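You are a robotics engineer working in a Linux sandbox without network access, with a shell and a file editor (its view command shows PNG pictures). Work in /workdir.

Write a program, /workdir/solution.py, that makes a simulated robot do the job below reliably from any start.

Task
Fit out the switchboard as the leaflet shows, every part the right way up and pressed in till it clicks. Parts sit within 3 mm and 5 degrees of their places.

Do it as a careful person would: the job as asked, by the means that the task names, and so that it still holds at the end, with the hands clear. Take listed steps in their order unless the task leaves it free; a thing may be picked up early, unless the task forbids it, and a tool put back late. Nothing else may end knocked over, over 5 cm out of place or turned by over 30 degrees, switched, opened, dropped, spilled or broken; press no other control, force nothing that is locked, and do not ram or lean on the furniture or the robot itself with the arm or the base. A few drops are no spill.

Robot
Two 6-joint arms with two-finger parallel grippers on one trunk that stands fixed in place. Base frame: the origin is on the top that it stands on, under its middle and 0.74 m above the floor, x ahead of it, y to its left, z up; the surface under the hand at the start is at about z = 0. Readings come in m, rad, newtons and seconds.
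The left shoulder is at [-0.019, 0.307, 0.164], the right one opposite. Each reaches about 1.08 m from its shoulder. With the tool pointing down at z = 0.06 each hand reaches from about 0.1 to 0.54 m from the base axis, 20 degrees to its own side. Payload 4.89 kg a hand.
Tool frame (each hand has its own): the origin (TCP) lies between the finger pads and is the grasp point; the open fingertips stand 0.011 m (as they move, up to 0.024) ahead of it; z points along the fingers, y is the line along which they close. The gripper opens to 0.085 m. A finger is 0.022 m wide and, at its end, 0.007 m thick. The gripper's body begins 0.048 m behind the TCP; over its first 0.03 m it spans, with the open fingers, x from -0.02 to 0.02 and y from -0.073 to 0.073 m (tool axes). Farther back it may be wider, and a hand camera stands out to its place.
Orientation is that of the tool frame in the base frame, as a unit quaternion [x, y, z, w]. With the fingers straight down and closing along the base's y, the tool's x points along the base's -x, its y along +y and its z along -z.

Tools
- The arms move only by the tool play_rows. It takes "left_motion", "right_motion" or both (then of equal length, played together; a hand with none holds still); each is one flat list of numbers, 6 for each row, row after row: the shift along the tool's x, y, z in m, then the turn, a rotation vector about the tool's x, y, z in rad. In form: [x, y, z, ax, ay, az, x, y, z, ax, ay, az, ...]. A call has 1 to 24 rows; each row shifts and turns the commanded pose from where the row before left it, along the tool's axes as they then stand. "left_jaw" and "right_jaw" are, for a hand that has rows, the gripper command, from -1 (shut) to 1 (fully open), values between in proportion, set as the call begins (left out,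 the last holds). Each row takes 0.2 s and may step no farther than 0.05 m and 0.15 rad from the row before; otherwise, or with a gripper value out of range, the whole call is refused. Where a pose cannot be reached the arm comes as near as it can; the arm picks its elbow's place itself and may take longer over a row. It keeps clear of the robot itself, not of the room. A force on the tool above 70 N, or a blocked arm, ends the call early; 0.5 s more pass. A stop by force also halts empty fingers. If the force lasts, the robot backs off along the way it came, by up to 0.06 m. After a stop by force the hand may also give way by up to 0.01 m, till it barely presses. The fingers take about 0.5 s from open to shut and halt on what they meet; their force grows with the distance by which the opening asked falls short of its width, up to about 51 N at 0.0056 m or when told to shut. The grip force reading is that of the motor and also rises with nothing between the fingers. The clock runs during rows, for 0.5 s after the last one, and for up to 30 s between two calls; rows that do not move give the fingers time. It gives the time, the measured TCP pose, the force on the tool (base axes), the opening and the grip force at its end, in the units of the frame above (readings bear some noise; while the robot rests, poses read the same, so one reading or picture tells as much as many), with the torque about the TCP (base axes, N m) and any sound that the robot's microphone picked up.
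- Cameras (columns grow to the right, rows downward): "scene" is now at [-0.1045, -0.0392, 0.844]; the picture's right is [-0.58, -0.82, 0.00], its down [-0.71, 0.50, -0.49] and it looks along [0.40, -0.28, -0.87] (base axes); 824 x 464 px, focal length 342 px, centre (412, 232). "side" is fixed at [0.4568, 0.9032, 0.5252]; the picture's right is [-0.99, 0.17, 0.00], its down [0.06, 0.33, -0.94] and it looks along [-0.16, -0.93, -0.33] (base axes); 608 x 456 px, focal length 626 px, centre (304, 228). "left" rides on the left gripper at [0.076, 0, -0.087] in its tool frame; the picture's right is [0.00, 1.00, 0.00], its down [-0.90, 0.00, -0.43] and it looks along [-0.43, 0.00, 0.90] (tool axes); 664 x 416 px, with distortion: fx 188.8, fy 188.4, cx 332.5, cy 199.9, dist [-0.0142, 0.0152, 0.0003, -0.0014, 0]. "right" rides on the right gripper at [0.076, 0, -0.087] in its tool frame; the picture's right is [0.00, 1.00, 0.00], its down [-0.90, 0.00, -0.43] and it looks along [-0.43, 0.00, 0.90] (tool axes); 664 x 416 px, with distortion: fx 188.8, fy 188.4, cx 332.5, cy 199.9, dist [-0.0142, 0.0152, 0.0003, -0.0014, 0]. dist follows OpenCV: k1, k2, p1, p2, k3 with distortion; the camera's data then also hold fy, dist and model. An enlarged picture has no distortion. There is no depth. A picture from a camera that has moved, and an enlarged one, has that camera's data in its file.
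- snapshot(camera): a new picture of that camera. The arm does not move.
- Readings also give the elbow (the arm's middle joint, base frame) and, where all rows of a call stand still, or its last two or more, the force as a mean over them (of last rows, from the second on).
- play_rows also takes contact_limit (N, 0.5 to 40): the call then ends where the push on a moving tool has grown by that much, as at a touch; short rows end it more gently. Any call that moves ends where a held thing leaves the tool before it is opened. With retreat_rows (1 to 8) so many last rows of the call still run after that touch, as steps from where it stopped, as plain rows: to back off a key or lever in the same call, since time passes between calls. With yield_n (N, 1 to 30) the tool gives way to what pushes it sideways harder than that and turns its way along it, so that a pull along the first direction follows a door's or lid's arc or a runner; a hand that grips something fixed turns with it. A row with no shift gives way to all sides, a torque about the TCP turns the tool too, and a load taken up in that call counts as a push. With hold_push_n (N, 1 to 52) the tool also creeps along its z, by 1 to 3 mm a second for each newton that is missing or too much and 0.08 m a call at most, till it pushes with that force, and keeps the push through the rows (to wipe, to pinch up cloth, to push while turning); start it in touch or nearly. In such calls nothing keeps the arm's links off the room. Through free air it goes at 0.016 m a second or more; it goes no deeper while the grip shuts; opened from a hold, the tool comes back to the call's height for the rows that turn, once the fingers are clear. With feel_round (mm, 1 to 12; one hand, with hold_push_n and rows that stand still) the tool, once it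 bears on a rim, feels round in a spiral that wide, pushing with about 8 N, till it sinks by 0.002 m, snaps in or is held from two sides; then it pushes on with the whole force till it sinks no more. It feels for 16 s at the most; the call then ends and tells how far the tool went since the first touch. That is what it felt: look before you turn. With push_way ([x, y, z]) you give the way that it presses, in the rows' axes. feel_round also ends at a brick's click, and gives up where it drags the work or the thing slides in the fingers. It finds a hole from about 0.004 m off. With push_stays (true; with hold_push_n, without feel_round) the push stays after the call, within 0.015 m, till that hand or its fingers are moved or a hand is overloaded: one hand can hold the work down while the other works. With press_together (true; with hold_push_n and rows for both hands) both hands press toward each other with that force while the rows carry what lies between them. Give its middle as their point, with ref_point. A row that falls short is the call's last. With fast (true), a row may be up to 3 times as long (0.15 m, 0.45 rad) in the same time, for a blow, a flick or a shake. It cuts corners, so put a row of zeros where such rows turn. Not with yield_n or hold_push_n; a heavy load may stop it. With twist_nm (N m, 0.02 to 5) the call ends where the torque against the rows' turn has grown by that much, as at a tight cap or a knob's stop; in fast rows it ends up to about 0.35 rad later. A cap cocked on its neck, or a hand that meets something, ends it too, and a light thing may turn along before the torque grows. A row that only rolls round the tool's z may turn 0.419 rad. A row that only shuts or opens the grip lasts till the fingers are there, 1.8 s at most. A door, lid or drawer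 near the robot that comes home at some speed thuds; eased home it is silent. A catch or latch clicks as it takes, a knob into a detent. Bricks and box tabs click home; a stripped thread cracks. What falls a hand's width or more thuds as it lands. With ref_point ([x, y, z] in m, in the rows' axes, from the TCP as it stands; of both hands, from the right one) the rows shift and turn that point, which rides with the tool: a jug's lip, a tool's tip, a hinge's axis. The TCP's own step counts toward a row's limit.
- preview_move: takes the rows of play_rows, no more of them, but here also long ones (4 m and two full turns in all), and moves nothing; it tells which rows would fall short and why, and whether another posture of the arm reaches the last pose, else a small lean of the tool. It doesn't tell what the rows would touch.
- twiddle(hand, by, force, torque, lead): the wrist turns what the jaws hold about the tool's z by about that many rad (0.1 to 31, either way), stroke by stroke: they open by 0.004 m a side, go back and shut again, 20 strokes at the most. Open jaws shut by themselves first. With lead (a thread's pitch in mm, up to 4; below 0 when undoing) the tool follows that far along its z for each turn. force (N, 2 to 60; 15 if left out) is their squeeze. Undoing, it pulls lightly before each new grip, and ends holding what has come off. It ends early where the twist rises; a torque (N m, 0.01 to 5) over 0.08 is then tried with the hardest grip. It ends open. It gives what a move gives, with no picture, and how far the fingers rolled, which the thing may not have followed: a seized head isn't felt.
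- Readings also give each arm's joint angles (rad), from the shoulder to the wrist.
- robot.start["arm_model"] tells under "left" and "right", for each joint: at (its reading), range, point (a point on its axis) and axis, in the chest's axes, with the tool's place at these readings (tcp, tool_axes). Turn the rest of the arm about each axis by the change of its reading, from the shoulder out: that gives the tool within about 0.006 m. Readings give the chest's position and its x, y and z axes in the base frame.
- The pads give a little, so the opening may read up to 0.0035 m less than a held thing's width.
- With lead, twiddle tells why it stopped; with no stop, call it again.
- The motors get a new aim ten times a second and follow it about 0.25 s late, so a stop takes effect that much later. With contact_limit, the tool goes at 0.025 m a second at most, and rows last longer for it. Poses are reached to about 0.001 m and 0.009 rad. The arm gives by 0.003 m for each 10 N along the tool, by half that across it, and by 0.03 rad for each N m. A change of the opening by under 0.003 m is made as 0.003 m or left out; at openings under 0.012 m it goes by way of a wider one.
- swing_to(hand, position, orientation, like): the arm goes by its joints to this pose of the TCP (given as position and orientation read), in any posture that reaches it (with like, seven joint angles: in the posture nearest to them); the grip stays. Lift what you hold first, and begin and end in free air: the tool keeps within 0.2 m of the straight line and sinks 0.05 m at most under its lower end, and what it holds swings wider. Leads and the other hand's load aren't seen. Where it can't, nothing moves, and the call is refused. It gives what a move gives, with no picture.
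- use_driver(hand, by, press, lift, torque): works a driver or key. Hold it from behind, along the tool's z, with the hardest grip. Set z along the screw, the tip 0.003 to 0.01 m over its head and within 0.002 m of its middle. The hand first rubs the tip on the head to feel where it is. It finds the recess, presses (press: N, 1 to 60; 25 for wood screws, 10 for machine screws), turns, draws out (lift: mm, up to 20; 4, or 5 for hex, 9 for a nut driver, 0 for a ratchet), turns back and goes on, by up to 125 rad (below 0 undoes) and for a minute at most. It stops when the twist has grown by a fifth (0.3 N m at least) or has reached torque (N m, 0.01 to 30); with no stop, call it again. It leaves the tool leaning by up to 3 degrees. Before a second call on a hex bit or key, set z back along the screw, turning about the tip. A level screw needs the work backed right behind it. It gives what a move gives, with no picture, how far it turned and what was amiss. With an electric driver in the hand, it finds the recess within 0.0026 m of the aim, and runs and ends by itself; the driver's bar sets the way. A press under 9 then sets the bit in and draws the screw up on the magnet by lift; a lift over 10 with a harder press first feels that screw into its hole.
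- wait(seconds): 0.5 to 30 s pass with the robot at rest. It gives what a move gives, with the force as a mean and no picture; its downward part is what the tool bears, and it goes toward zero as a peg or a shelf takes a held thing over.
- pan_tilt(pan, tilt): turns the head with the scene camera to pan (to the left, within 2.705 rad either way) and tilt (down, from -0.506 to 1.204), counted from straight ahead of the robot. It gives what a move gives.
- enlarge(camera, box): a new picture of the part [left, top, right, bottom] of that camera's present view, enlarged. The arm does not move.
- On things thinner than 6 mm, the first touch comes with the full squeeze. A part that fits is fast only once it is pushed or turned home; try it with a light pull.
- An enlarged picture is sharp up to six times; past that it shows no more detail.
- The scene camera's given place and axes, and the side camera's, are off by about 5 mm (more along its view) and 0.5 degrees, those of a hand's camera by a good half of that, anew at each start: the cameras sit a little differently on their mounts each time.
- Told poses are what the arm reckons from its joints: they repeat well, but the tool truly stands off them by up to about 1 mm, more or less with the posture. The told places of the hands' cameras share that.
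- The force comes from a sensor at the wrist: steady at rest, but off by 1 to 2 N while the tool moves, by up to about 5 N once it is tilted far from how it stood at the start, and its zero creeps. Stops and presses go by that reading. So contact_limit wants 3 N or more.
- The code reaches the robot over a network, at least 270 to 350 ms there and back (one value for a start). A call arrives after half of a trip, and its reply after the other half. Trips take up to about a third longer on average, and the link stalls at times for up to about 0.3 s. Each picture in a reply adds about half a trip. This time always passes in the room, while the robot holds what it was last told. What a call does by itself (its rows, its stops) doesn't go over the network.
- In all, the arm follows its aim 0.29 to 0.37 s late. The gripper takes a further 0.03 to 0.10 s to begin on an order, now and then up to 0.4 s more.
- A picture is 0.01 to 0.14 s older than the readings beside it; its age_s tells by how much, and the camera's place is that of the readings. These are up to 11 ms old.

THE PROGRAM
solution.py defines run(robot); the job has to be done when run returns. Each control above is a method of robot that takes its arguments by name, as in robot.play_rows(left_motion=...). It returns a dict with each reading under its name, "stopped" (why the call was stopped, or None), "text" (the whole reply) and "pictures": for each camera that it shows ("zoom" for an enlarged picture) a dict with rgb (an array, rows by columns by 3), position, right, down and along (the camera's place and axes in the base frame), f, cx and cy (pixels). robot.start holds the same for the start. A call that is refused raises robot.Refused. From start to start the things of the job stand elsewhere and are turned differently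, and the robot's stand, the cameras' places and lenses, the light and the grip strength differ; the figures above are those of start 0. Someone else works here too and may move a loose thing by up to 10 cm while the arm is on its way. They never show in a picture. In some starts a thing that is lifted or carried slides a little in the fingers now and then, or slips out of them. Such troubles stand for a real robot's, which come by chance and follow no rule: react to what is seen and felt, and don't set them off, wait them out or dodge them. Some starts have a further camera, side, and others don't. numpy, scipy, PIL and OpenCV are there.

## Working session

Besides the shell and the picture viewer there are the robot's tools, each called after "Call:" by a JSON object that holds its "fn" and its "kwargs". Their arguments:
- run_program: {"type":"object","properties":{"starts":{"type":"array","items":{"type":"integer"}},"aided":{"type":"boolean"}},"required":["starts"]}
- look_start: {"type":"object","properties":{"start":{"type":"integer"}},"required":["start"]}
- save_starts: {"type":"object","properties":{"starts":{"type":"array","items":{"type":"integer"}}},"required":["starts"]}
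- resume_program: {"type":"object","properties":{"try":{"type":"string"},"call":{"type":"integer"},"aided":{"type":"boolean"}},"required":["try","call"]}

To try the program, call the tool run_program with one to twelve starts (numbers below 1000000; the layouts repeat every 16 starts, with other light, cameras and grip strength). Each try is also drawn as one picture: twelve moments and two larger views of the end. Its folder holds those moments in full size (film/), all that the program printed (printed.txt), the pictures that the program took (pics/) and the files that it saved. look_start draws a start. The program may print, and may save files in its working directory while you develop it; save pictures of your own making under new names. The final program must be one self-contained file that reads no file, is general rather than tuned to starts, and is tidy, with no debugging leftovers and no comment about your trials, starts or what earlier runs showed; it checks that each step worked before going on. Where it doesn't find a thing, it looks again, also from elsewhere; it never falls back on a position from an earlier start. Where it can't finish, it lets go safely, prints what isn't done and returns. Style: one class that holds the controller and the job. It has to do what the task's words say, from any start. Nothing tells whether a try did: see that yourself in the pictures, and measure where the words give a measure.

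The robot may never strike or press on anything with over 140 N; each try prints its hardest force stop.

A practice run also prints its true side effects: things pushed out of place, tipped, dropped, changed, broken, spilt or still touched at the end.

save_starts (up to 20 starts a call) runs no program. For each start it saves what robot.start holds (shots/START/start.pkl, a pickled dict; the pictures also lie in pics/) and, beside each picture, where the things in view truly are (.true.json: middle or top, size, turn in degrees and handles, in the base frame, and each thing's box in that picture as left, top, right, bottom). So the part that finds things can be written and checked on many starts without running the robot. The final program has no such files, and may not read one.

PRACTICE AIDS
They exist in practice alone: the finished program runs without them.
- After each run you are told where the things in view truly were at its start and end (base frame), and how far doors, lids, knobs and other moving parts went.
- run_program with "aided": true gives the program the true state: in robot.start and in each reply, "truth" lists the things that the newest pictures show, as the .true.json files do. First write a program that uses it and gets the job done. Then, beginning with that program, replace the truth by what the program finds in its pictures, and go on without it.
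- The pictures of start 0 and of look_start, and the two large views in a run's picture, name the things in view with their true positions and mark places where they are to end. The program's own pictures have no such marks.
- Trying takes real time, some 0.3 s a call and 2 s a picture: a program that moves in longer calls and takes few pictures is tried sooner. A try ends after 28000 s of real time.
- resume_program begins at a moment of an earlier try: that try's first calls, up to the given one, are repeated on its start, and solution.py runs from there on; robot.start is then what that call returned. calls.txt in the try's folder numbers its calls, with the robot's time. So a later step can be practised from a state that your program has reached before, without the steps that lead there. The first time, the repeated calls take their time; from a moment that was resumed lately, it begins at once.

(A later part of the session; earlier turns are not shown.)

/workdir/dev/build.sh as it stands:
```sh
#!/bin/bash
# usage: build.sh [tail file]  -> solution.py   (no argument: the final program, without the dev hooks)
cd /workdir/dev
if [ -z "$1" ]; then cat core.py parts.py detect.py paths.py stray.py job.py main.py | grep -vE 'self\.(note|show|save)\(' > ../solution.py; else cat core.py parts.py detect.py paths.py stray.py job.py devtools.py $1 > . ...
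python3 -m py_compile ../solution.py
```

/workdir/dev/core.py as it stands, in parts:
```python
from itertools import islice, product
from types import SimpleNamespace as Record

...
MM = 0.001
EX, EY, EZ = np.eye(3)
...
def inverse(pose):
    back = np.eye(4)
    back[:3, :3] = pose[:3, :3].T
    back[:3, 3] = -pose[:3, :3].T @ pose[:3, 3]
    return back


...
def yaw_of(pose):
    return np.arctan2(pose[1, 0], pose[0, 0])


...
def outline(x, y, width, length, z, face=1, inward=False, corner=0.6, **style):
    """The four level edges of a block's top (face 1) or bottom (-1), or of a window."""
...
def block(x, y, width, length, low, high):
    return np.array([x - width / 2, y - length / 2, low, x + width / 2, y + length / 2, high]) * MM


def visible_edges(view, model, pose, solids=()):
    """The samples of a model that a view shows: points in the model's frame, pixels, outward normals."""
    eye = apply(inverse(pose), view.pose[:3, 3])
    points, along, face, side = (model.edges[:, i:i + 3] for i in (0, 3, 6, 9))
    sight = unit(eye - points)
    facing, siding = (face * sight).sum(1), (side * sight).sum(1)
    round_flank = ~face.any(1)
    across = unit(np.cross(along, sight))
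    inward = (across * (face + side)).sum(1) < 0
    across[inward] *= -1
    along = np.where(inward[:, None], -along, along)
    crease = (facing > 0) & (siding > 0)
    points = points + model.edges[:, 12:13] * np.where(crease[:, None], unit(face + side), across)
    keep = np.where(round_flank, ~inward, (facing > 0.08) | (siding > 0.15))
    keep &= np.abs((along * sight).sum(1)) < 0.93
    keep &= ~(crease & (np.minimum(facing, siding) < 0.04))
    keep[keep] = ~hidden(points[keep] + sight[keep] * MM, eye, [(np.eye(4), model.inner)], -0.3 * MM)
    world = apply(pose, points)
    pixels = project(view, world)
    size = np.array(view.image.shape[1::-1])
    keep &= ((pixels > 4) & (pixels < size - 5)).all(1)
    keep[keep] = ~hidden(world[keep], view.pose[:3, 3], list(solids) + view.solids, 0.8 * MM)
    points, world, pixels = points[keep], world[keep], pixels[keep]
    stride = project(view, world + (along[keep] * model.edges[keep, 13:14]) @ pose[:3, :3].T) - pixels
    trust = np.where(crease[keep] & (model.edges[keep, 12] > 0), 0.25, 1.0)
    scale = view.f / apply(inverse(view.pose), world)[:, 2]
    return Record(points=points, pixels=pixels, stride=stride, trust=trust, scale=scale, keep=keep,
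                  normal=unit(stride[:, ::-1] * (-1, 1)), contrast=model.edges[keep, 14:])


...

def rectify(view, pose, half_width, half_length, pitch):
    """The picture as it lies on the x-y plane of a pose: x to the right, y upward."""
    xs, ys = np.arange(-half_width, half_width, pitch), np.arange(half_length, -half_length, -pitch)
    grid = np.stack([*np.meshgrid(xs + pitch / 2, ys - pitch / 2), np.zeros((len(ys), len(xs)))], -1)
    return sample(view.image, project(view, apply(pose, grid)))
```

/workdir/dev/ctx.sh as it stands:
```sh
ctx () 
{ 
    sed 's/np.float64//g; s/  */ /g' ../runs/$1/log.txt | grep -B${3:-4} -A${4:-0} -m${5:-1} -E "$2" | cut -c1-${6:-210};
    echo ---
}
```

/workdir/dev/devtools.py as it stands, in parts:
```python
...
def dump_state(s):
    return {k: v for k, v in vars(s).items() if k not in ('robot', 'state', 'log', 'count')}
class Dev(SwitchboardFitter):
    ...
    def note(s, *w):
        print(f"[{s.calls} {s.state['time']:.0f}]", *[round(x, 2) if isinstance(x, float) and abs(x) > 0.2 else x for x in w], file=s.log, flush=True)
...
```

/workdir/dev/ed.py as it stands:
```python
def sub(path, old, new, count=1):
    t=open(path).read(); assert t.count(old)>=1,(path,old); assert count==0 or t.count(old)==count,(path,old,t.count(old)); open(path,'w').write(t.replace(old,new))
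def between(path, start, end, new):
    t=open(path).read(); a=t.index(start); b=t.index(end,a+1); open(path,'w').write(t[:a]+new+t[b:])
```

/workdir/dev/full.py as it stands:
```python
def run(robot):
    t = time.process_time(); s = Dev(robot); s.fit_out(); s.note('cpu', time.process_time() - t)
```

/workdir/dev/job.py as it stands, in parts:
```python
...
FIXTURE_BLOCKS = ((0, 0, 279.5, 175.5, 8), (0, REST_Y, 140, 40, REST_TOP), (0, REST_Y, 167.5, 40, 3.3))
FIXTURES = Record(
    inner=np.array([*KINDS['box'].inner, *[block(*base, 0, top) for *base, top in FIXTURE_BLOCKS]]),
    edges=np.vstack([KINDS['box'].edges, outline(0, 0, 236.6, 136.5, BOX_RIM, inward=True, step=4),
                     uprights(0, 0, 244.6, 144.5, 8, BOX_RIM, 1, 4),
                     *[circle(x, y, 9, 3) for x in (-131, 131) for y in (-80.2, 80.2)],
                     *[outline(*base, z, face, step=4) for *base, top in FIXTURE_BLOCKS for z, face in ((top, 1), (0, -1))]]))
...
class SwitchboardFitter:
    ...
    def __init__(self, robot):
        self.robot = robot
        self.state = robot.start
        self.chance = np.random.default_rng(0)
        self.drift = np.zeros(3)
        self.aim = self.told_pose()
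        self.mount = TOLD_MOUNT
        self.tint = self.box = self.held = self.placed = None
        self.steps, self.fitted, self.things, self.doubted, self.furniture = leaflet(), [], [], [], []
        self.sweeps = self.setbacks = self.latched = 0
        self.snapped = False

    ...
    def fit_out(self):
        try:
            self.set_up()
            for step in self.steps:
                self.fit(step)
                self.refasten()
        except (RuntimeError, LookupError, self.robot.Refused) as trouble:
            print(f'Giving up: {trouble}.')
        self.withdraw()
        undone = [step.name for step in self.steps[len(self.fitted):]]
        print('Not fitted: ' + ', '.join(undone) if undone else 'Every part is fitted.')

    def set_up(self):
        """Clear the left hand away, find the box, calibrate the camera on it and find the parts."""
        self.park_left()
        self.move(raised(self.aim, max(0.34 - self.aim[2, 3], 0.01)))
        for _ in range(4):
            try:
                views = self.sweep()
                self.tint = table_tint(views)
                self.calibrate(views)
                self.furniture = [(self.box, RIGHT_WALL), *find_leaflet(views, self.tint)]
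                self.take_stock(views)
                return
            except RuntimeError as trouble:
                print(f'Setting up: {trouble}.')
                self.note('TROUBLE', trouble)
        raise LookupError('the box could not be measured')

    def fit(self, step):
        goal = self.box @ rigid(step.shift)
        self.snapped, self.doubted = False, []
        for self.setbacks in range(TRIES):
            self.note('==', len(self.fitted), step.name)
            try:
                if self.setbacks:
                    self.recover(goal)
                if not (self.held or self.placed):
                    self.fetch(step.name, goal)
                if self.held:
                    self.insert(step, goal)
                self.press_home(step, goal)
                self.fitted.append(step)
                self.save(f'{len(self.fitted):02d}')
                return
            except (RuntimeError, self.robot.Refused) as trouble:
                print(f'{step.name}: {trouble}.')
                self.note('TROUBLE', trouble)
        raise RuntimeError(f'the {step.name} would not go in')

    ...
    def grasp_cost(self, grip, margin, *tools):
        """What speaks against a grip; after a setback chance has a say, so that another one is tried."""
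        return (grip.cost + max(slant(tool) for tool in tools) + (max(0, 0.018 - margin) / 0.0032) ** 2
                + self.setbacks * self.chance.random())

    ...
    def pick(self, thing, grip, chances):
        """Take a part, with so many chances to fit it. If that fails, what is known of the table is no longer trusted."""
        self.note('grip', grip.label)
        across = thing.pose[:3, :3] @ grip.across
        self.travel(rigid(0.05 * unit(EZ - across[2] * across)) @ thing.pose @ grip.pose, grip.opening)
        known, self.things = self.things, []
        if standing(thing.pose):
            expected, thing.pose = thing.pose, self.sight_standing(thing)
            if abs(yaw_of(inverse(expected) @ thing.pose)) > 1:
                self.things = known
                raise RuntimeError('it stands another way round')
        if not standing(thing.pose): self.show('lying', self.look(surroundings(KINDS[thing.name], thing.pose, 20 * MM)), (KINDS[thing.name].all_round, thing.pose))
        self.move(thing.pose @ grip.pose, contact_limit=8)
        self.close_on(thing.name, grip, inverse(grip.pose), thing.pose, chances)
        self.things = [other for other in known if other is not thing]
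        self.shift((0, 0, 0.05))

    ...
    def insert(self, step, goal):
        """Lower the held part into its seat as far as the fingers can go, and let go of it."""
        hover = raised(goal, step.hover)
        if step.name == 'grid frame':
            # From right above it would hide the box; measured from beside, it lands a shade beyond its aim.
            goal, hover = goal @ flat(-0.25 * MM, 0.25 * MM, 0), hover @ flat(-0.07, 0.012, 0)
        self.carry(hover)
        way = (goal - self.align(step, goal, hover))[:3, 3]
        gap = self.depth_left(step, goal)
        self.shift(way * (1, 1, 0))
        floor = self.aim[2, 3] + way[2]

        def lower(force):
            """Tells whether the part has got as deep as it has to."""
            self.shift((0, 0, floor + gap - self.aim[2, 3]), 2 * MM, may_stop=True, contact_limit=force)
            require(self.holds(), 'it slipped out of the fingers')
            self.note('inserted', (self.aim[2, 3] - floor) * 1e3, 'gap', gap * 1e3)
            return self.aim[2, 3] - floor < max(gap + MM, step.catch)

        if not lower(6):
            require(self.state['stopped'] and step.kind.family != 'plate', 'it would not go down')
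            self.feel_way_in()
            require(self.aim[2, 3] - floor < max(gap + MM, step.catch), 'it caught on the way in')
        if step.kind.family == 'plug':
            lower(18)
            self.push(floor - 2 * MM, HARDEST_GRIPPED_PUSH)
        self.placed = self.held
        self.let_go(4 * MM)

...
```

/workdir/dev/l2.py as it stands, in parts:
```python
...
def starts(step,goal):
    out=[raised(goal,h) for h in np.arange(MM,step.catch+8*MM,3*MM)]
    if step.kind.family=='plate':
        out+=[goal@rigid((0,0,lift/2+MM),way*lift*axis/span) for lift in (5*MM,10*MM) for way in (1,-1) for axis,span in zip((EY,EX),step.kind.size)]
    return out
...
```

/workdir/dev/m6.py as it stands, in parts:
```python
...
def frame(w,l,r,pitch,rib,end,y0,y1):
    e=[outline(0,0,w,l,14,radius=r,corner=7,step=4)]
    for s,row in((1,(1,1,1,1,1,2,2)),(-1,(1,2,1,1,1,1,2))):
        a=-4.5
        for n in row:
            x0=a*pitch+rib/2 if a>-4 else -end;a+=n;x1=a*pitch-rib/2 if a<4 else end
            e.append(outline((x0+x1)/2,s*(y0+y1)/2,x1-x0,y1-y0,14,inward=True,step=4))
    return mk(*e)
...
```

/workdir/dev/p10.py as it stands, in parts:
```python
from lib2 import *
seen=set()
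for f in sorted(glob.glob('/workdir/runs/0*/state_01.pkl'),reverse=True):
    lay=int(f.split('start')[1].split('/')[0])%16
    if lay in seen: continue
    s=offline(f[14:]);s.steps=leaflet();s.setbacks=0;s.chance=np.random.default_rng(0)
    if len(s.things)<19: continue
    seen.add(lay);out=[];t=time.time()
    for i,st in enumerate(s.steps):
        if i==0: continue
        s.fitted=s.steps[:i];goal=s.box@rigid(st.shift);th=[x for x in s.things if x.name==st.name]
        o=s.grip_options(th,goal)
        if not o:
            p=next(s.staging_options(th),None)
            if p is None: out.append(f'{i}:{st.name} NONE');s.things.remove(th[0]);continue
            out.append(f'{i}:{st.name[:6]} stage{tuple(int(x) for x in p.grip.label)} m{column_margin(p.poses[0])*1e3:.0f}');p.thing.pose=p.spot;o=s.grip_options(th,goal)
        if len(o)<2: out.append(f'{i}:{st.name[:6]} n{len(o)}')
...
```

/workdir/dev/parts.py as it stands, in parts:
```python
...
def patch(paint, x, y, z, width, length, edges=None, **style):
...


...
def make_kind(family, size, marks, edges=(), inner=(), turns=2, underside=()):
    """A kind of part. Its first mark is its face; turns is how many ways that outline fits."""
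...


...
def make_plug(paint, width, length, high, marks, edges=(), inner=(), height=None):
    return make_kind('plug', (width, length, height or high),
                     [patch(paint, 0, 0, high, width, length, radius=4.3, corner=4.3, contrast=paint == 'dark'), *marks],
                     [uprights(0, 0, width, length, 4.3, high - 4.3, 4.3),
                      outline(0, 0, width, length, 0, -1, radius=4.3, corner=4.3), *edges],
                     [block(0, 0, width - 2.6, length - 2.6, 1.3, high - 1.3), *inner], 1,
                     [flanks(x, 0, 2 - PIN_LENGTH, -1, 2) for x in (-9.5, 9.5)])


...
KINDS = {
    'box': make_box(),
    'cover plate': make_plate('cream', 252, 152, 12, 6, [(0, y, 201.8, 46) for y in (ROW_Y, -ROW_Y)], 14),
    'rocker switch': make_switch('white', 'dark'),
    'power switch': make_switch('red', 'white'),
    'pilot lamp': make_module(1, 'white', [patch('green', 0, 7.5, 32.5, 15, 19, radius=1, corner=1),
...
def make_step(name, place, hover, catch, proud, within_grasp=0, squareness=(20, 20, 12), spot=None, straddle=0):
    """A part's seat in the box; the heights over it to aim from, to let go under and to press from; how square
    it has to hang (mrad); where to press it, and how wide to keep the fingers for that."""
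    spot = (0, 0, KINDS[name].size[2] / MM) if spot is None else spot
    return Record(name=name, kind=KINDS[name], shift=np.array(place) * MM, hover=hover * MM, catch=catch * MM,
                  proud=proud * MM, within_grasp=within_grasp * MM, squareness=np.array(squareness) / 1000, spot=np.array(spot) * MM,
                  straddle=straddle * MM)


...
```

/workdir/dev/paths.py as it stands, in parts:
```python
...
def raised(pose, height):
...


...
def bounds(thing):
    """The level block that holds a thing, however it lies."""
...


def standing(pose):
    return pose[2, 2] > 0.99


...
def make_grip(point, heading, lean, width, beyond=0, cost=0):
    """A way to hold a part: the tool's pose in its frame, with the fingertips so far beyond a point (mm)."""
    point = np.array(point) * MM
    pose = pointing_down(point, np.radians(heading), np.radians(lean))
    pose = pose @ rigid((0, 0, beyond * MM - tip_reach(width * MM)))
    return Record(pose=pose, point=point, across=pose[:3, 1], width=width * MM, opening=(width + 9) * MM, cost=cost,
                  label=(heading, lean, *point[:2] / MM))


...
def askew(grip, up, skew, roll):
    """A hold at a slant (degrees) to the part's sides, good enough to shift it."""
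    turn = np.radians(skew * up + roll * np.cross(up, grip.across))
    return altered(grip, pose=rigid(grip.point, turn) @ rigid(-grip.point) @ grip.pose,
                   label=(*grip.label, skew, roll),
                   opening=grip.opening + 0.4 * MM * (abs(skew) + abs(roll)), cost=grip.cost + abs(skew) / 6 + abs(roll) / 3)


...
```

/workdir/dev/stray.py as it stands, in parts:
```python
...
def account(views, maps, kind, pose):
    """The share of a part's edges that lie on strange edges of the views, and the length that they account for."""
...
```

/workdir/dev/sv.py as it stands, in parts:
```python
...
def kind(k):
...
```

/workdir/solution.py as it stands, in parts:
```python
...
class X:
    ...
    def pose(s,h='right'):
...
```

View /workdir/tmp/a.png

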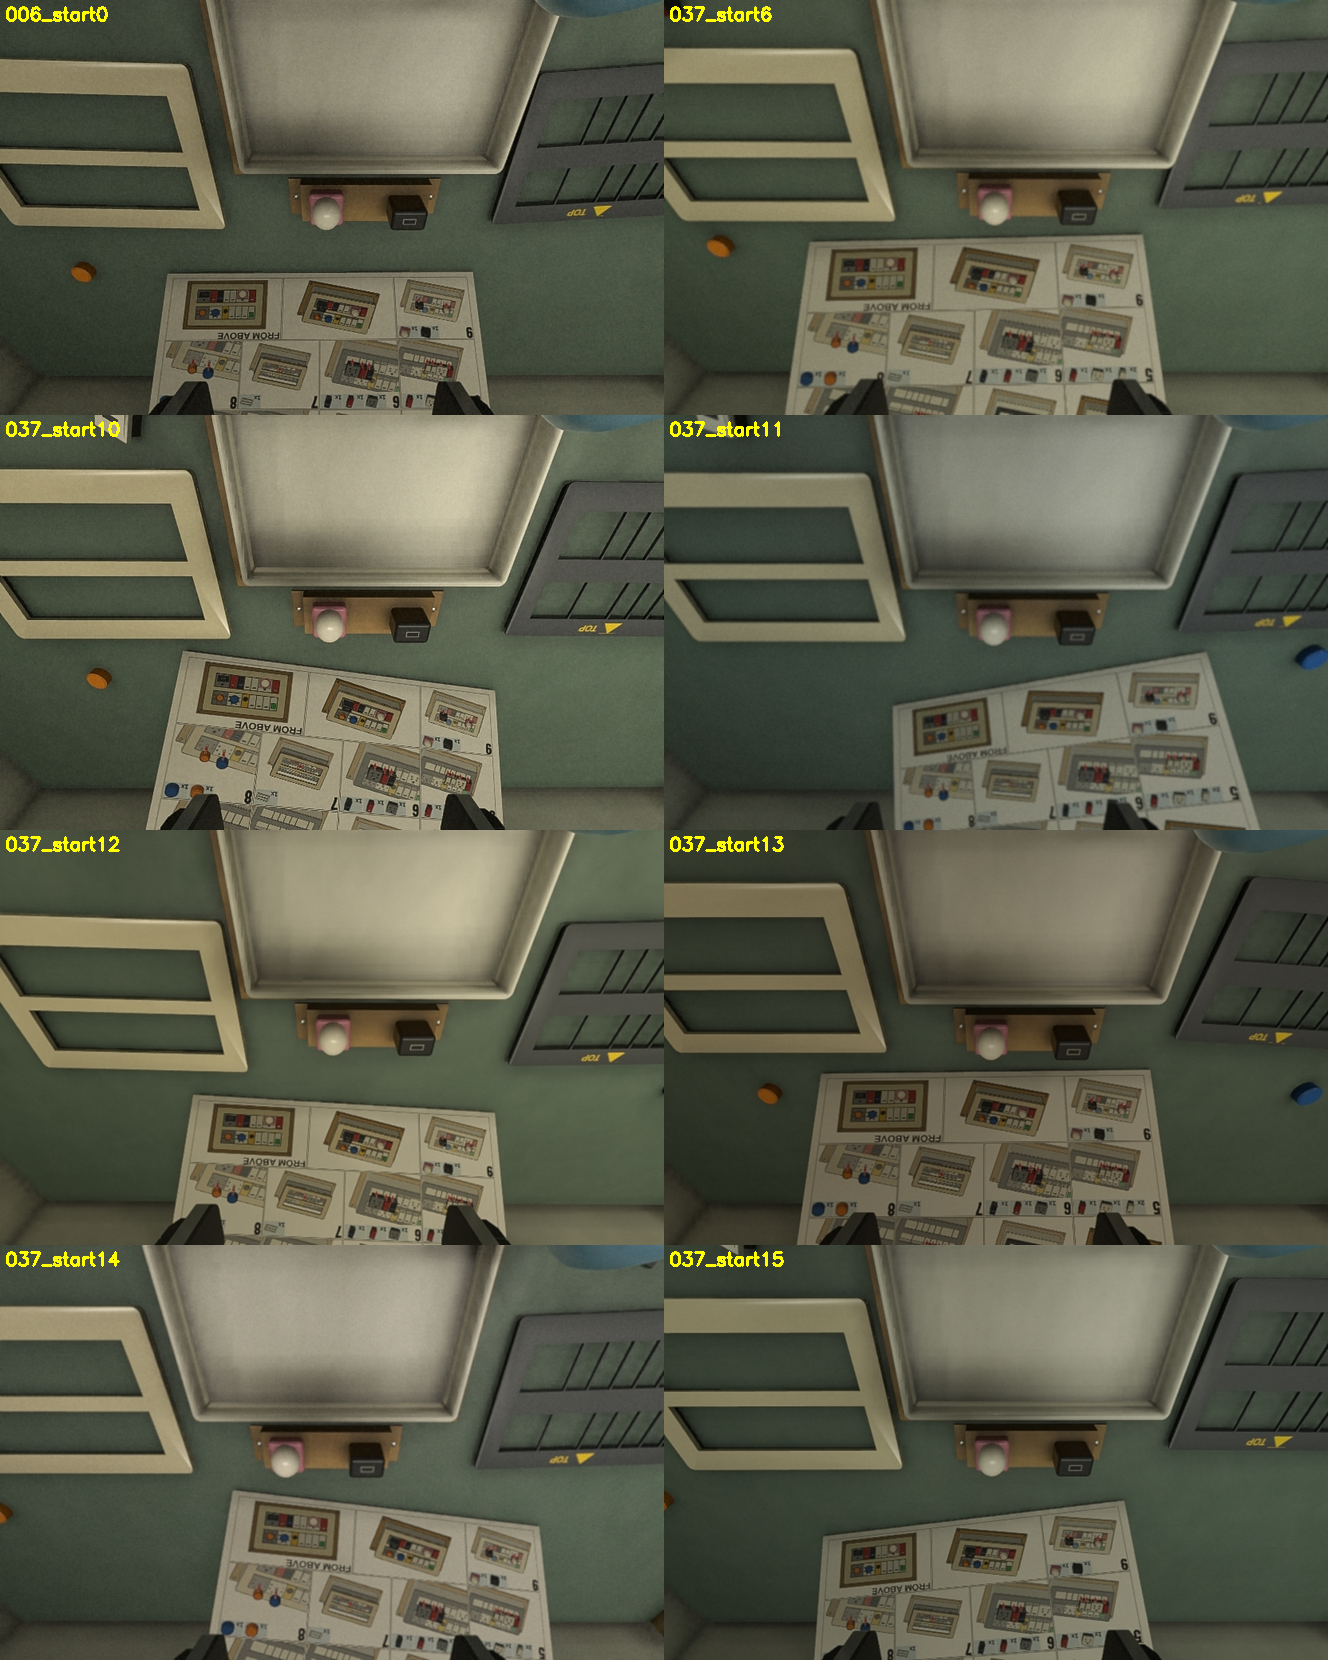

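```bash
cd /workdir; for d in runs/02[5-9]_* runs/03[0-3]_*; do [ -f $d/log.txt ] && awk -v d=$(basename $d) '/\] == /{part=$0} /slipped out|left the|leaves the/{ if (!(seen[part]++)) print d, "|", part, "|", substr($0,1,110)}' $d/log.txt; done | head -60
```

```text
026_start20 | [159 295] == 6 fan regulator | [184 336] play 1 {} miss [-0.35 -0.22 -0.68  0.47 -0.27 -3.66] F [0.4, -0.1, -0.9] open 0.0172 stopped in row 
028_start30 | [182 344] == 7 dimmer | [202 385] play 2 {} miss [-0.52 -0.07 -0.47  1.78 -4.51  0.99] F [0.3, 0.6, 0.2] open 0.0158 stopped in row 2 
028_start31 | [236 422] == 8 power switch | [242 433] play 2 {} miss [ 0.57 -0.19  0.11  6.68  2.17  0.23] F [-0.1, 0.3, -0.1] open 0.0163 stopped in row 
028_start35 | [92 182] == 3 rocker switch | [100 196] play 13 {} miss [-279.01  -79.92  -10.12   -3.99   -1.77 -134.08] F [-0.4, -0.1, -0.3] open 0.0 stop
028_start35 | [100 196] == 3 rocker switch | [136 252] play 1 {'right_jaw': -1.0} miss [ 0.12 -0.07 -0.62  0.01  2.83  0.66] F [-0.1, -0.7, -0.4] open 0.0 
028_start37 | [351 607] == 12 charging port | [375 645] play 1 {'right_jaw': -1.0} miss [  1.97   2.64  -2.48 -19.05  -2.6   -8.86] F [-0.2, 1.9, 6.2] open 
030_start4 | [184 280] == 5 bell push | [367 545] play 16 {} miss [  35.95   -0.55   30.53  -40.1  -191.38  481.14] F [1.3, -0.7, 0.4] open 0.0 hardes
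032_start2 | [820 1368] == 15 cover plate | [828 1380] play 2 {} miss [-0.56 -0.23 -0.17  0.85 -0.43  5.15] F [-0.8, -0.3, -0.6] open 0.0 stopped in row 2
033_start50 | [221 357] == 6 fan regulator | [232 373] play 15 {} miss [-184.4    32.74   -9.04    0.06   -0.11  -65.74] F [-0.2, -0.2, 0.3] open 0.0 stopp
033_start51 | [29 41] == 0 grid frame | [37 67] play 2 {} miss [ 0.05 -0.    0.15 -2.05  3.97  2.22] F [-0.2, -0.1, -0.1] open 0.0 stopped in row 2 (r
033_start52 | [210 340] == 6 fan regulator | [237 385] play 1 {} miss [ 0.37  0.5  -0.21  0.44 -4.51 -3.56] F [-0.1, -1.6, 1.4] open 0.0171 stopped in row 
033_start52 | [238 386] == 7 dimmer | [265 430] play 1 {} miss [ 0.73 -0.1   0.   -0.11 -2.25  0.4 ] F [-0.2, -1.1, 1.3] open 0.0171 stopped in row 
033_start56 | [211 333] == 6 fan regulator | [238 376] play 1 {} miss [ 0.27  0.2  -0.23  4.22  1.71 -2.37] F [1.0, 0.2, 2.0] open 0.0161 stopped in row 1 
033_start57 | [232 371] == 7 dimmer | [260 416] play 1 {} miss [-2.37 -0.    6.81  2.01 -4.51 -0.83] F [0.7, -1.7, -2.0] open 0.0161 stopped in row 
033_start58 | [434 697] == 14 grey socket | [445 712] play 12 {} miss [ -33.54 -260.77  -20.27    6.57   -1.72  110.97] F [-0.4, -0.8, -0.1] open 0.0 stop
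033_start59 | [551 863] == 17 orange knob | [560 878] play 2 {} miss [-0.4  -0.45 -0.13 -2.    2.    0.75] F [-0.2, 0.7, -0.4] open 0.0 stopped in row 2 (
```

```bash
cd /workdir/dev && . ./ctx.sh; ctx 032_start2 '== 15 cover' 0 26 1 250; ctx 033_start51 '== 0 grid' 0 24 1 250; grep -h "stopped in row" ../runs/033_start52/log.txt | cut -c90-400 | head -3
```

```text
[820 1368] == 15 cover plate
[822 1368] grip (0, 8, (22.37), (0.0))
[824 1374] play 14 {'right_jaw': -0.45882352941176474} miss [-0.13 0.87 0.83 1.16 -0.45 1.46] F [-0.6, 0.1, -0.4] open 0.0228 
[825 1374] pick cover plate [ 1.13 -0.69 -0.53 -0. 0. 0.88] 0.82 [1.26]
[826 1377] play 2 {'contact_limit': 8} miss [-0.67 -0.24 -0.08 0.94 -0.54 3.84] F [0.1, 0.0, 0.6] open 0.0228 
[827 1378] play 1 {'right_jaw': -1.0} miss [-0.63 -0.34 -0.28 1.04 -0.44 2.34] F [0.1, -0.3, 2.0] open 0.0131 
[828 1380] play 2 {} miss [-0.56 -0.23 -0.17 0.85 -0.43 5.15] F [-0.8, -0.3, -0.6] open 0.0 stopped in row 2 (right hand): the held thing left the tool; the commanded pose is now the measured one
[828 1380] TEXT stopped in row 2 (right hand): the held thing left the tool; the commanded pose is now the measured one | 
[828 1380] TROUBLE the hand was stopped
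[828 1380] == 15 cover plate
[829 1381] play 1 {} miss [-0.04 0. 0.3 0. 0. 0. ] F [-0.8, -0.3, -0.4] open 0.0 
[830 1382] play 1 {'right_jaw': -0.5294117647058824} miss [-0.03 0. 0.2 0. 0. 0. ] F [-0.8, -0.6, -0.3] open 0.0199 
[831 1384] play 2 {} miss [-0.31 0.06 -0. 0. 0. 0. ] F [-1.5, 0.0, -0.2] open 0.0199 
[833 1386] play 4 {'right_jaw': 1.0} miss [-0.56 0.15 -0.19 0. 2.83 -2.83] F [-0.3, -0.4, 0.0] open 0.0851 
[836 1389] play 6 {'right_jaw': 1.0} miss [-0.06 -0.35 0.01 4.24 4.24 2.83] F [-0.4, -0.1, -0.3] open 0.0851 
[839 1392] play 6 {'right_jaw': 1.0} miss [-0.36 0.45 0.01 2.83 5.66 -0. ] F [-0.4, -0.2, -1.0] open 0.0851 
[842 1395] play 5 {'right_jaw': 1.0} miss [-0.76 -0.15 -0.09 -1.41 4.24 -0. ] F [-0.4, 0.2, 0.5] open 0.0851 
[843 1395] found cover plate [ 370.92 -669.6 -0.27] -83 0.63
[843 1395] found phone adaptor [ 385.65 -357.17 21.62] -90 0.45
[843 1395] found orange knob [ 362.28 -842.68 -0.01] -90 0.43
[843 1395] found night light [ 385.62 -440.36 21.58] -90 0.37
[843 1395] stock 4 ['blue knob']
[845 1404] play 24 {'right_jaw': 1.0} miss [-0.23 -0.06 -0.11 0. 2.83 -0. ] F [0.0, -0.3, -0.4] open 0.0851 
[848 1406] play 5 {'right_jaw': 1.0} miss [ 0.67 0.24 0.59 -1.41 4.24 -1.41] F [-1.1, 0.6, 0.1] open 0.0851 
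[851 1410] play 6 {'right_jaw': 1.0} miss [-0.13 0.54 -0.01 -4.24 7.07 -5.66] F [-0.8, 0.1, -0.3] open 0.0851 
[854 1413] play 6 {'right_jaw': 1.0} miss [-0.13 0.14 -0.01 1.41 4.24 -1.41] F [-0.6, 0.5, -0.2] open 0.0851 
[857 1416] play 5 {'right_jaw': 1.0} miss [ 0.47 1.04 0.59 -2.83 5.66 -0. ] F [-0.3, 0.0, 0.7] open 0.0851 
---
[29 41] == 0 grid frame
[31 41] grip (270, 0, (0.0), (25.0))
[33 60] play 13 {'right_jaw': -0.22658823529411765} miss [ 0.8 -0.34 -0.37 -0.05 4. -0.04] F [-0.2, -0.4, 0.2] open 0.0335 
[34 60] pick grid frame [ 1.64 -0.79 -0.08 -0. 0.01 0.26] 0.7 [0.89 0.63]
[35 64] play 2 {'contact_limit': 8} miss [-0.46 0.18 0.15 -2.05 3.97 2.22] F [0.1, 0.1, 0.4] open 0.0335 
[36 65] play 1 {'right_jaw': -1.0} miss [-0.46 0.18 0.25 -2.02 1.97 2.22] F [-0.6, -0.5, 0.9] open 0.0236 
[37 67] play 2 {} miss [ 0.05 -0. 0.15 -2.05 3.97 2.22] F [-0.2, -0.1, -0.1] open 0.0 stopped in row 2 (right hand): the held thing left the tool; the commanded pose is now the measured one
[37 67] TEXT stopped in row 2 (right hand): the held thing left the tool; the commanded pose is now the measured one | 
[37 67] TROUBLE the hand was stopped
[37 67] == 0 grid frame
[38 68] play 1 {} miss [-0.1 0.1 -0. 0. 0. 0. ] F [-0.1, -0.3, 0.0] open 0.0 
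[39 69] play 1 {'right_jaw': -0.5294117647058824} miss [-0.1 0.1 0.1 0. 0. 0. ] F [-0.4, -0.3, -0.2] open 0.0201 
[40 71] play 2 {} miss [ 0.41 -0.29 0.17 0.03 -2. -0. ] F [-0.4, -0.1, -0.3] open 0.0201 
[42 74] play 12 {'right_jaw': 1.0} miss [-0.1 0.2 0.6 1.41 -1.41 -2.83] F [0.2, -0.5, -0.1] open 0.0853 
[45 78] play 6 {'right_jaw': 1.0} miss [ 0.1 0.5 0.4 2.83 0. -1.41] F [0.3, 0.1, -0.1] open 0.0853 
[48 81] play 6 {'right_jaw': 1.0} miss [ 0.6 0. -0.7 4.24 1.41 2.83] F [-0.1, -0.1, 0.0] open 0.0853 
[51 84] play 6 {'right_jaw': 1.0} miss [ 0.3 0. 0. 2.83 -2.83 2.83] F [0.4, -0.1, 0.0] open 0.0853 
[52 84] found grey socket [ 244.65 -869.98 -0.06] -84 0.74
[52 84] found pilot lamp [ 114.92 -646.09 0.03] -102 0.67
[52 84] found power switch [ 120.5 -573.07 0.02] -107 0.67
[52 84] found rocker switch [ 174. -741.08 0.03] -71 0.65
[52 84] found cover plate [ 338.17 -682.58 0.2 ] -88 0.64
[52 84] found rocker switch [ 99.95 -171.49 0.05] -66 0.62
[52 84] found rocker switch [ 175.49 -121.96 0.02] -103 0.59
[52 84] found white socket [ 130.8 -832.65 -0.05] -123 0.59
---
.0171 stopped in row 1 (right hand): the held thing left the tool; the commanded pose is now the measured one
 pose is now the measured one | 
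.0171 stopped in row 1 (right hand): the held thing left the tool; the commanded pose is now the measured one
```

```bash
cd /workdir/dev && cp job.py job_037.py && cp paths.py paths_037.py && ./build.sh && wc -l ../solution.py && awk 'length>120{print FILENAME":"FNR": "length}' core.py parts.py detect.py paths.py stray.py job.py | while IFS=: read f n l; do sed -n ${n}p $f | grep -vE 'self\.(note|show|save)\(' | sed "s/^/$f:$n: /"; done; cat lib.py; grep -n "keep\b" *.py | grep -v "^core.py" | head; grep -ln "rectify\|\.label" *.py; python3 -m pyflakes ../solution.py 2>&1 | head
```

```text
1886 ../solution.py
parts.py:87:                      [patch(paint, 0, 0, high, width, length, radius=4.3, corner=4.3, contrast=paint == 'dark'), *marks],
parts.py:173:                   proud=proud * MM, within_grasp=within_grasp * MM, squareness=np.array(squareness) / 1000, spot=np.array(spot) * MM,
detect.py:54:     return [(pose, np.array([block(145 + 0.55 * low, 0, 300, length, low, high) for low, high in zip(levels, levels[1:])]))]
paths.py:175:         turns += [sign * np.pi / 2 * axis for axis in ((EX, EY) if kind.family == 'plug' else (EY, EX)) for sign in (1, -1)]
paths.py:204:                    opening=grip.opening + 0.4 * MM * (abs(skew) + abs(roll)), cost=grip.cost + abs(skew) / 6 + abs(roll) / 3)
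paths.py:224:         return [make_grip((UNIT, 0, 9), way, lean, 14, 5 - abs(lean) / 8) for lean in (0, 8, 16, -8) for way in (0, 180)]
stray.py:121:             starts.append(max(((account(views, loose, kind, pose)[1], pose) for pose in along), key=lambda pair: pair[0]))
job.py:12:                      *[outline(*base, z, face, step=4) for *base, top in FIXTURE_BLOCKS for z, face in ((top, 1), (0, -1))]]))
job.py:351:         """Groups of parts to take one of next: what lies on the switchboard, then this kind fallen over, then standing."""
job.py:449:         solids = [(self.box, FIXTURES.inner), *self.furniture] + [bounds(thing) for thing in self.things if thing is not without]
job.py:470:                     grips.append(altered(grip, pose=inverse(thing.pose) @ raised(grasp, lift), cost=grip.cost + lift / (3 * MM)))
job.py:512:                         takes.append((self.grasp_cost(hold, margin, thing.pose @ grip.pose, way @ grip.pose), thing, hold))
job.py:564:         """Take a part, with so many chances to fit it. If that fails, what is known of the table is no longer trusted."""
job.py:584:         self.held = Record(name=name, kind=KINDS[name], pose=pose, grip=grip, origin=origin, support=0.68, chances=chances)
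job.py:654:         """How far short of its seat the fingers must let go of the held part; one that has slid too far is put aside."""
job.py:742:         """Push harder and harder, till something snaps in or the hand sinks to a height; ease off and give the force."""
import sys,pickle,glob,os,time
sys.path.insert(0,'/workdir');sys.path.insert(0,'/workdir/dev')
from off import *
for _f in ('parts','detect','paths','stray'): exec(compile(open(f'/workdir/dev/{_f}.py').read(),_f,'exec'))
b2.py:24:            side=k0.edges[seen.keep,9:12]
job.py:456:        """How far above this pose the hand, as far back as this depth, has to stay to keep clear of everything."""
job_026.py:294:        """How far above this pose the hand has to stay to keep clear of everything."""
job_028.py:357:        """How far above this pose the hand has to stay to keep clear of everything."""
job_030.py:370:        """How far above this pose the hand has to stay to keep clear of everything."""
job_032.py:437:        """How far above this pose the hand has to stay to keep clear of everything."""
job_037.py:456:        """How far above this pose the hand, as far back as this depth, has to stay to keep clear of everything."""
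job_old.py:147:        """How far above this pose the hand has to stay to keep clear of everything."""
off.py:64:            E=m.edges[s.keep];off=unit(s.points-E[:,:3])
off.py:65:            for j,d in enumerate(dm): J[:,j]=((d[s.keep,:3]+d[s.keep,12:13]*off)*S[:,:3]).sum(1)
b4.py
core.py
e7.py
e8.py
e9.py
job.py
job_026.py
job_028.py
job_030.py
job_032.py
job_037.py
l1.py
off.py
p1.py
p10.py
p11.py
p2.py
p5.py
p6.py
p9.py
paths.py
paths_028.py
paths_030.py
paths_037.py
q1.py
q4.py
s10.py
s11.py
s7.py
s8.py
s9.py
python3.13: No module named pyflakes
```

```bash
cd /workdir/dev && python3 - <<'E'
from ed import *
# core
t=open('core.py').read()
a=t.index("\n\ndef rectify(")
rect=t[a:]
open('core.py','w').write(t[:a])
open('lib.py','a').write(rect)
sub('core.py',"trust=trust, scale=scale, keep=keep,","trust=trust, scale=scale,")
sub('core.py',"from itertools import islice, product\n",'''"""Fits out the switchboard as its leaflet shows.

The right hand does the work. Its camera finds the box and the parts by their colours, and measures
them by laying edge models on its pictures. Each part is picked up, hung over its seat, measured
against the switchboard, lowered, let go and pressed until it is heard to snap in. A part that has
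been moved, has slid in the fingers or has fallen is looked for and taken again.

Poses are 4 x 4 matrices in the base frame. Lengths are in metres unless said otherwise.
"""
from itertools import islice, product
''')
# parts
sub('parts.py',"""    return make_kind('plug', (width, length, height or high),
                     [patch(paint, 0, 0, high, width, length, radius=4.3, corner=4.3, contrast=paint == 'dark'), *marks],
""","""    top = patch(paint, 0, 0, high, width, length, radius=4.3, corner=4.3, contrast=paint == 'dark')
    return make_kind('plug', (width, length, height or high), [top, *marks],
""")
between('parts.py','''    """A part's seat in the box;''','''    spot = (0, 0, KINDS''','''    """How a part is fitted (mm).

    place is its seat in the box. Counted up from that seat, it is aimed from hover, may be let go under
    catch, may be pressed from under proud, and can be taken out again from over within_grasp. squareness
    is how square it has to hang (mrad), spot where it is pressed, and straddle how wide the fingers are then.
    """
''')
sub('parts.py',"""                  proud=proud * MM, within_grasp=within_grasp * MM, squareness=np.array(squareness) / 1000, spot=np.array(spot) * MM,
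                  straddle=straddle * MM)""","""                  proud=proud * MM, within_grasp=within_grasp * MM, squareness=np.array(squareness) / 1000,
                  spot=np.array(spot) * MM, straddle=straddle * MM)""")
# detect
sub('detect.py',"""    return [(pose, np.array([block(145 + 0.55 * low, 0, 300, length, low, high) for low, high in zip(levels, levels[1:])]))]""",
"""    stairs = [block(145 + 0.55 * low, 0, 300, length, low, high) for low, high in zip(levels, levels[1:])]
    return [(pose, np.array(stairs))]""")
# paths
sub('paths.py',"""        turns += [sign * np.pi / 2 * axis for axis in ((EX, EY) if kind.family == 'plug' else (EY, EX)) for sign in (1, -1)]""",
"""        axes = (EX, EY) if kind.family == 'plug' else (EY, EX)
        turns += [sign * np.pi / 2 * axis for axis in axes for sign in (1, -1)]""")
sub('paths.py',"""opening=(width + 9) * MM, cost=cost,
                  label=(heading, lean, *point[:2] / MM))""","""opening=(width + 9) * MM, cost=cost)""")
sub('paths.py',"""                   label=(*grip.label, skew, roll),
                   opening=grip.opening + 0.4 * MM * (abs(skew) + abs(roll)), cost=grip.cost + abs(skew) / 6 + abs(roll) / 3)""",
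"""                   opening=grip.opening + 0.4 * MM * (abs(skew) + abs(roll)),
                   cost=grip.cost + abs(skew) / 6 + abs(roll) / 3)""")
sub('paths.py',"""14, 5 - abs(lean) / 8) for lean in (0, 8, 16, -8) for way in (0, 180)]""","""14, 5 - abs(lean) / 8)
                for lean in (0, 8, 16, -8) for way in (0, 180)]""")
# stray
sub('stray.py',"""            starts.append(max(((account(views, loose, kind, pose)[1], pose) for pose in along), key=lambda pair: pair[0]))
""","""            rated = [(account(views, loose, kind, pose)[1], pose) for pose in along]
            starts.append(max(rated, key=lambda pair: pair[0]))
""")
# job
sub('job.py',"""                     *[outline(*base, z, face, step=4) for *base, top in FIXTURE_BLOCKS for z, face in ((top, 1), (0, -1))]]))""",
"""                     *[outline(*base, top, step=4) for *base, top in FIXTURE_BLOCKS],
                     *[outline(*base, 0, -1, step=4) for *base, _ in FIXTURE_BLOCKS]]))""")
sub('job.py','"""Groups of parts to take one of next: what lies on the switchboard, then this kind fallen over, then standing."""','"""Groups of parts to take from next: strays on the switchboard, this kind fallen over, this kind standing."""')
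sub('job.py',"""        solids = [(self.box, FIXTURES.inner), *self.furniture] + [bounds(thing) for thing in self.things if thing is not without]
""","""        solids = [(self.box, FIXTURES.inner), *self.furniture]
        solids += [bounds(thing) for thing in self.things if thing is not without]
""")
sub('job.py',"""pose=inverse(thing.pose) @ raised(grasp, lift), cost=grip.cost + lift / (3 * MM)))""","""pose=inverse(thing.pose) @ raised(grasp, lift),
                                         cost=grip.cost + lift / (3 * MM)))""")
sub('job.py',"""                        takes.append((self.grasp_cost(hold, margin, thing.pose @ grip.pose, way @ grip.pose), thing, hold))
""","""                        cost = self.grasp_cost(hold, margin, thing.pose @ grip.pose, way @ grip.pose)
                        takes.append((cost, thing, hold))
""")
sub('job.py','"""Take a part, with so many chances to fit it. If that fails, what is known of the table is no longer trusted."""','"""Take a part, with so many chances to fit it. If that fails, the table has to be looked over anew."""')
sub('job.py',"""origin=origin, support=0.68, chances=chances)""","""origin=origin, support=0.68,
                           chances=chances)""")
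sub('job.py','"""How far short of its seat the fingers must let go of the held part; one that has slid too far is put aside."""','"""How far short of its seat the held part has to be let go; one that has slid too far is put aside."""')
sub('job.py','"""Push harder and harder, till something snaps in or the hand sinks to a height; ease off and give the force."""','"""Push ever harder, till something snaps in or the hand sinks to a height; ease off and give the force."""')
sub('job.py',"self.note('grip', grip.label)","self.note('grip', np.round(grip.point * 1e3), round(np.degrees(yaw_of(grip.pose))), np.round(grip.pose[:3, 2], 2))")
sub('job.py',"            # From right above it would hide the box; measured from beside, it lands a shade beyond its aim.\n","            # From right above it would hide the box, so it is aimed from beside that, with a small allowance.\n")
sub('job.py',"except (RuntimeError, LookupError, self.robot.Refused) as trouble:","except (LookupError, *self.troubles) as trouble:")
sub('job.py',"except (RuntimeError, self.robot.Refused) as trouble:","except self.troubles as trouble:",2)
sub('job.py',"except RuntimeError as trouble:","except self.troubles as trouble:")
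sub('job.py',"        self.state = robot.start\n","        self.state = robot.start\n        self.troubles = (RuntimeError, ValueError, robot.Refused)\n")
sub('devtools.py',"('robot', 'state', 'log', 'count')","('robot', 'state', 'log', 'count', 'troubles')")
sub('p10.py',"stage{tuple(int(x) for x in p.grip.label)}","stage")
E
./build.sh && awk 'length>120{print FNR": "length}' ../solution.py; grep -n "label\|self.calls\|time\.\|pickle" ../solution.py; python3 - <<'E'
import ast,re
src=open('/workdir/solution.py').read()
tree=ast.parse(src)
names=[n.name for n in tree.body if isinstance(n,ast.FunctionDef)]
for n in tree.body:
    if isinstance(n,ast.Assign):
        for t in n.targets: names+=[x.id for x in ast.walk(t) if isinstance(x,ast.Name)]
    if isinstance(n,ast.ClassDef): names+=[m.name for m in n.body if isinstance(m,ast.FunctionDef)]
print([n for n in names if len(re.findall(r'\b'+n+r'\b',src))<2])
E
```

```text
['run', 'TURN_X', 'TURN_Y', '__init__']
```

```bash
cd /workdir/dev && ./build.sh full.py
```

```text
(no output)
```

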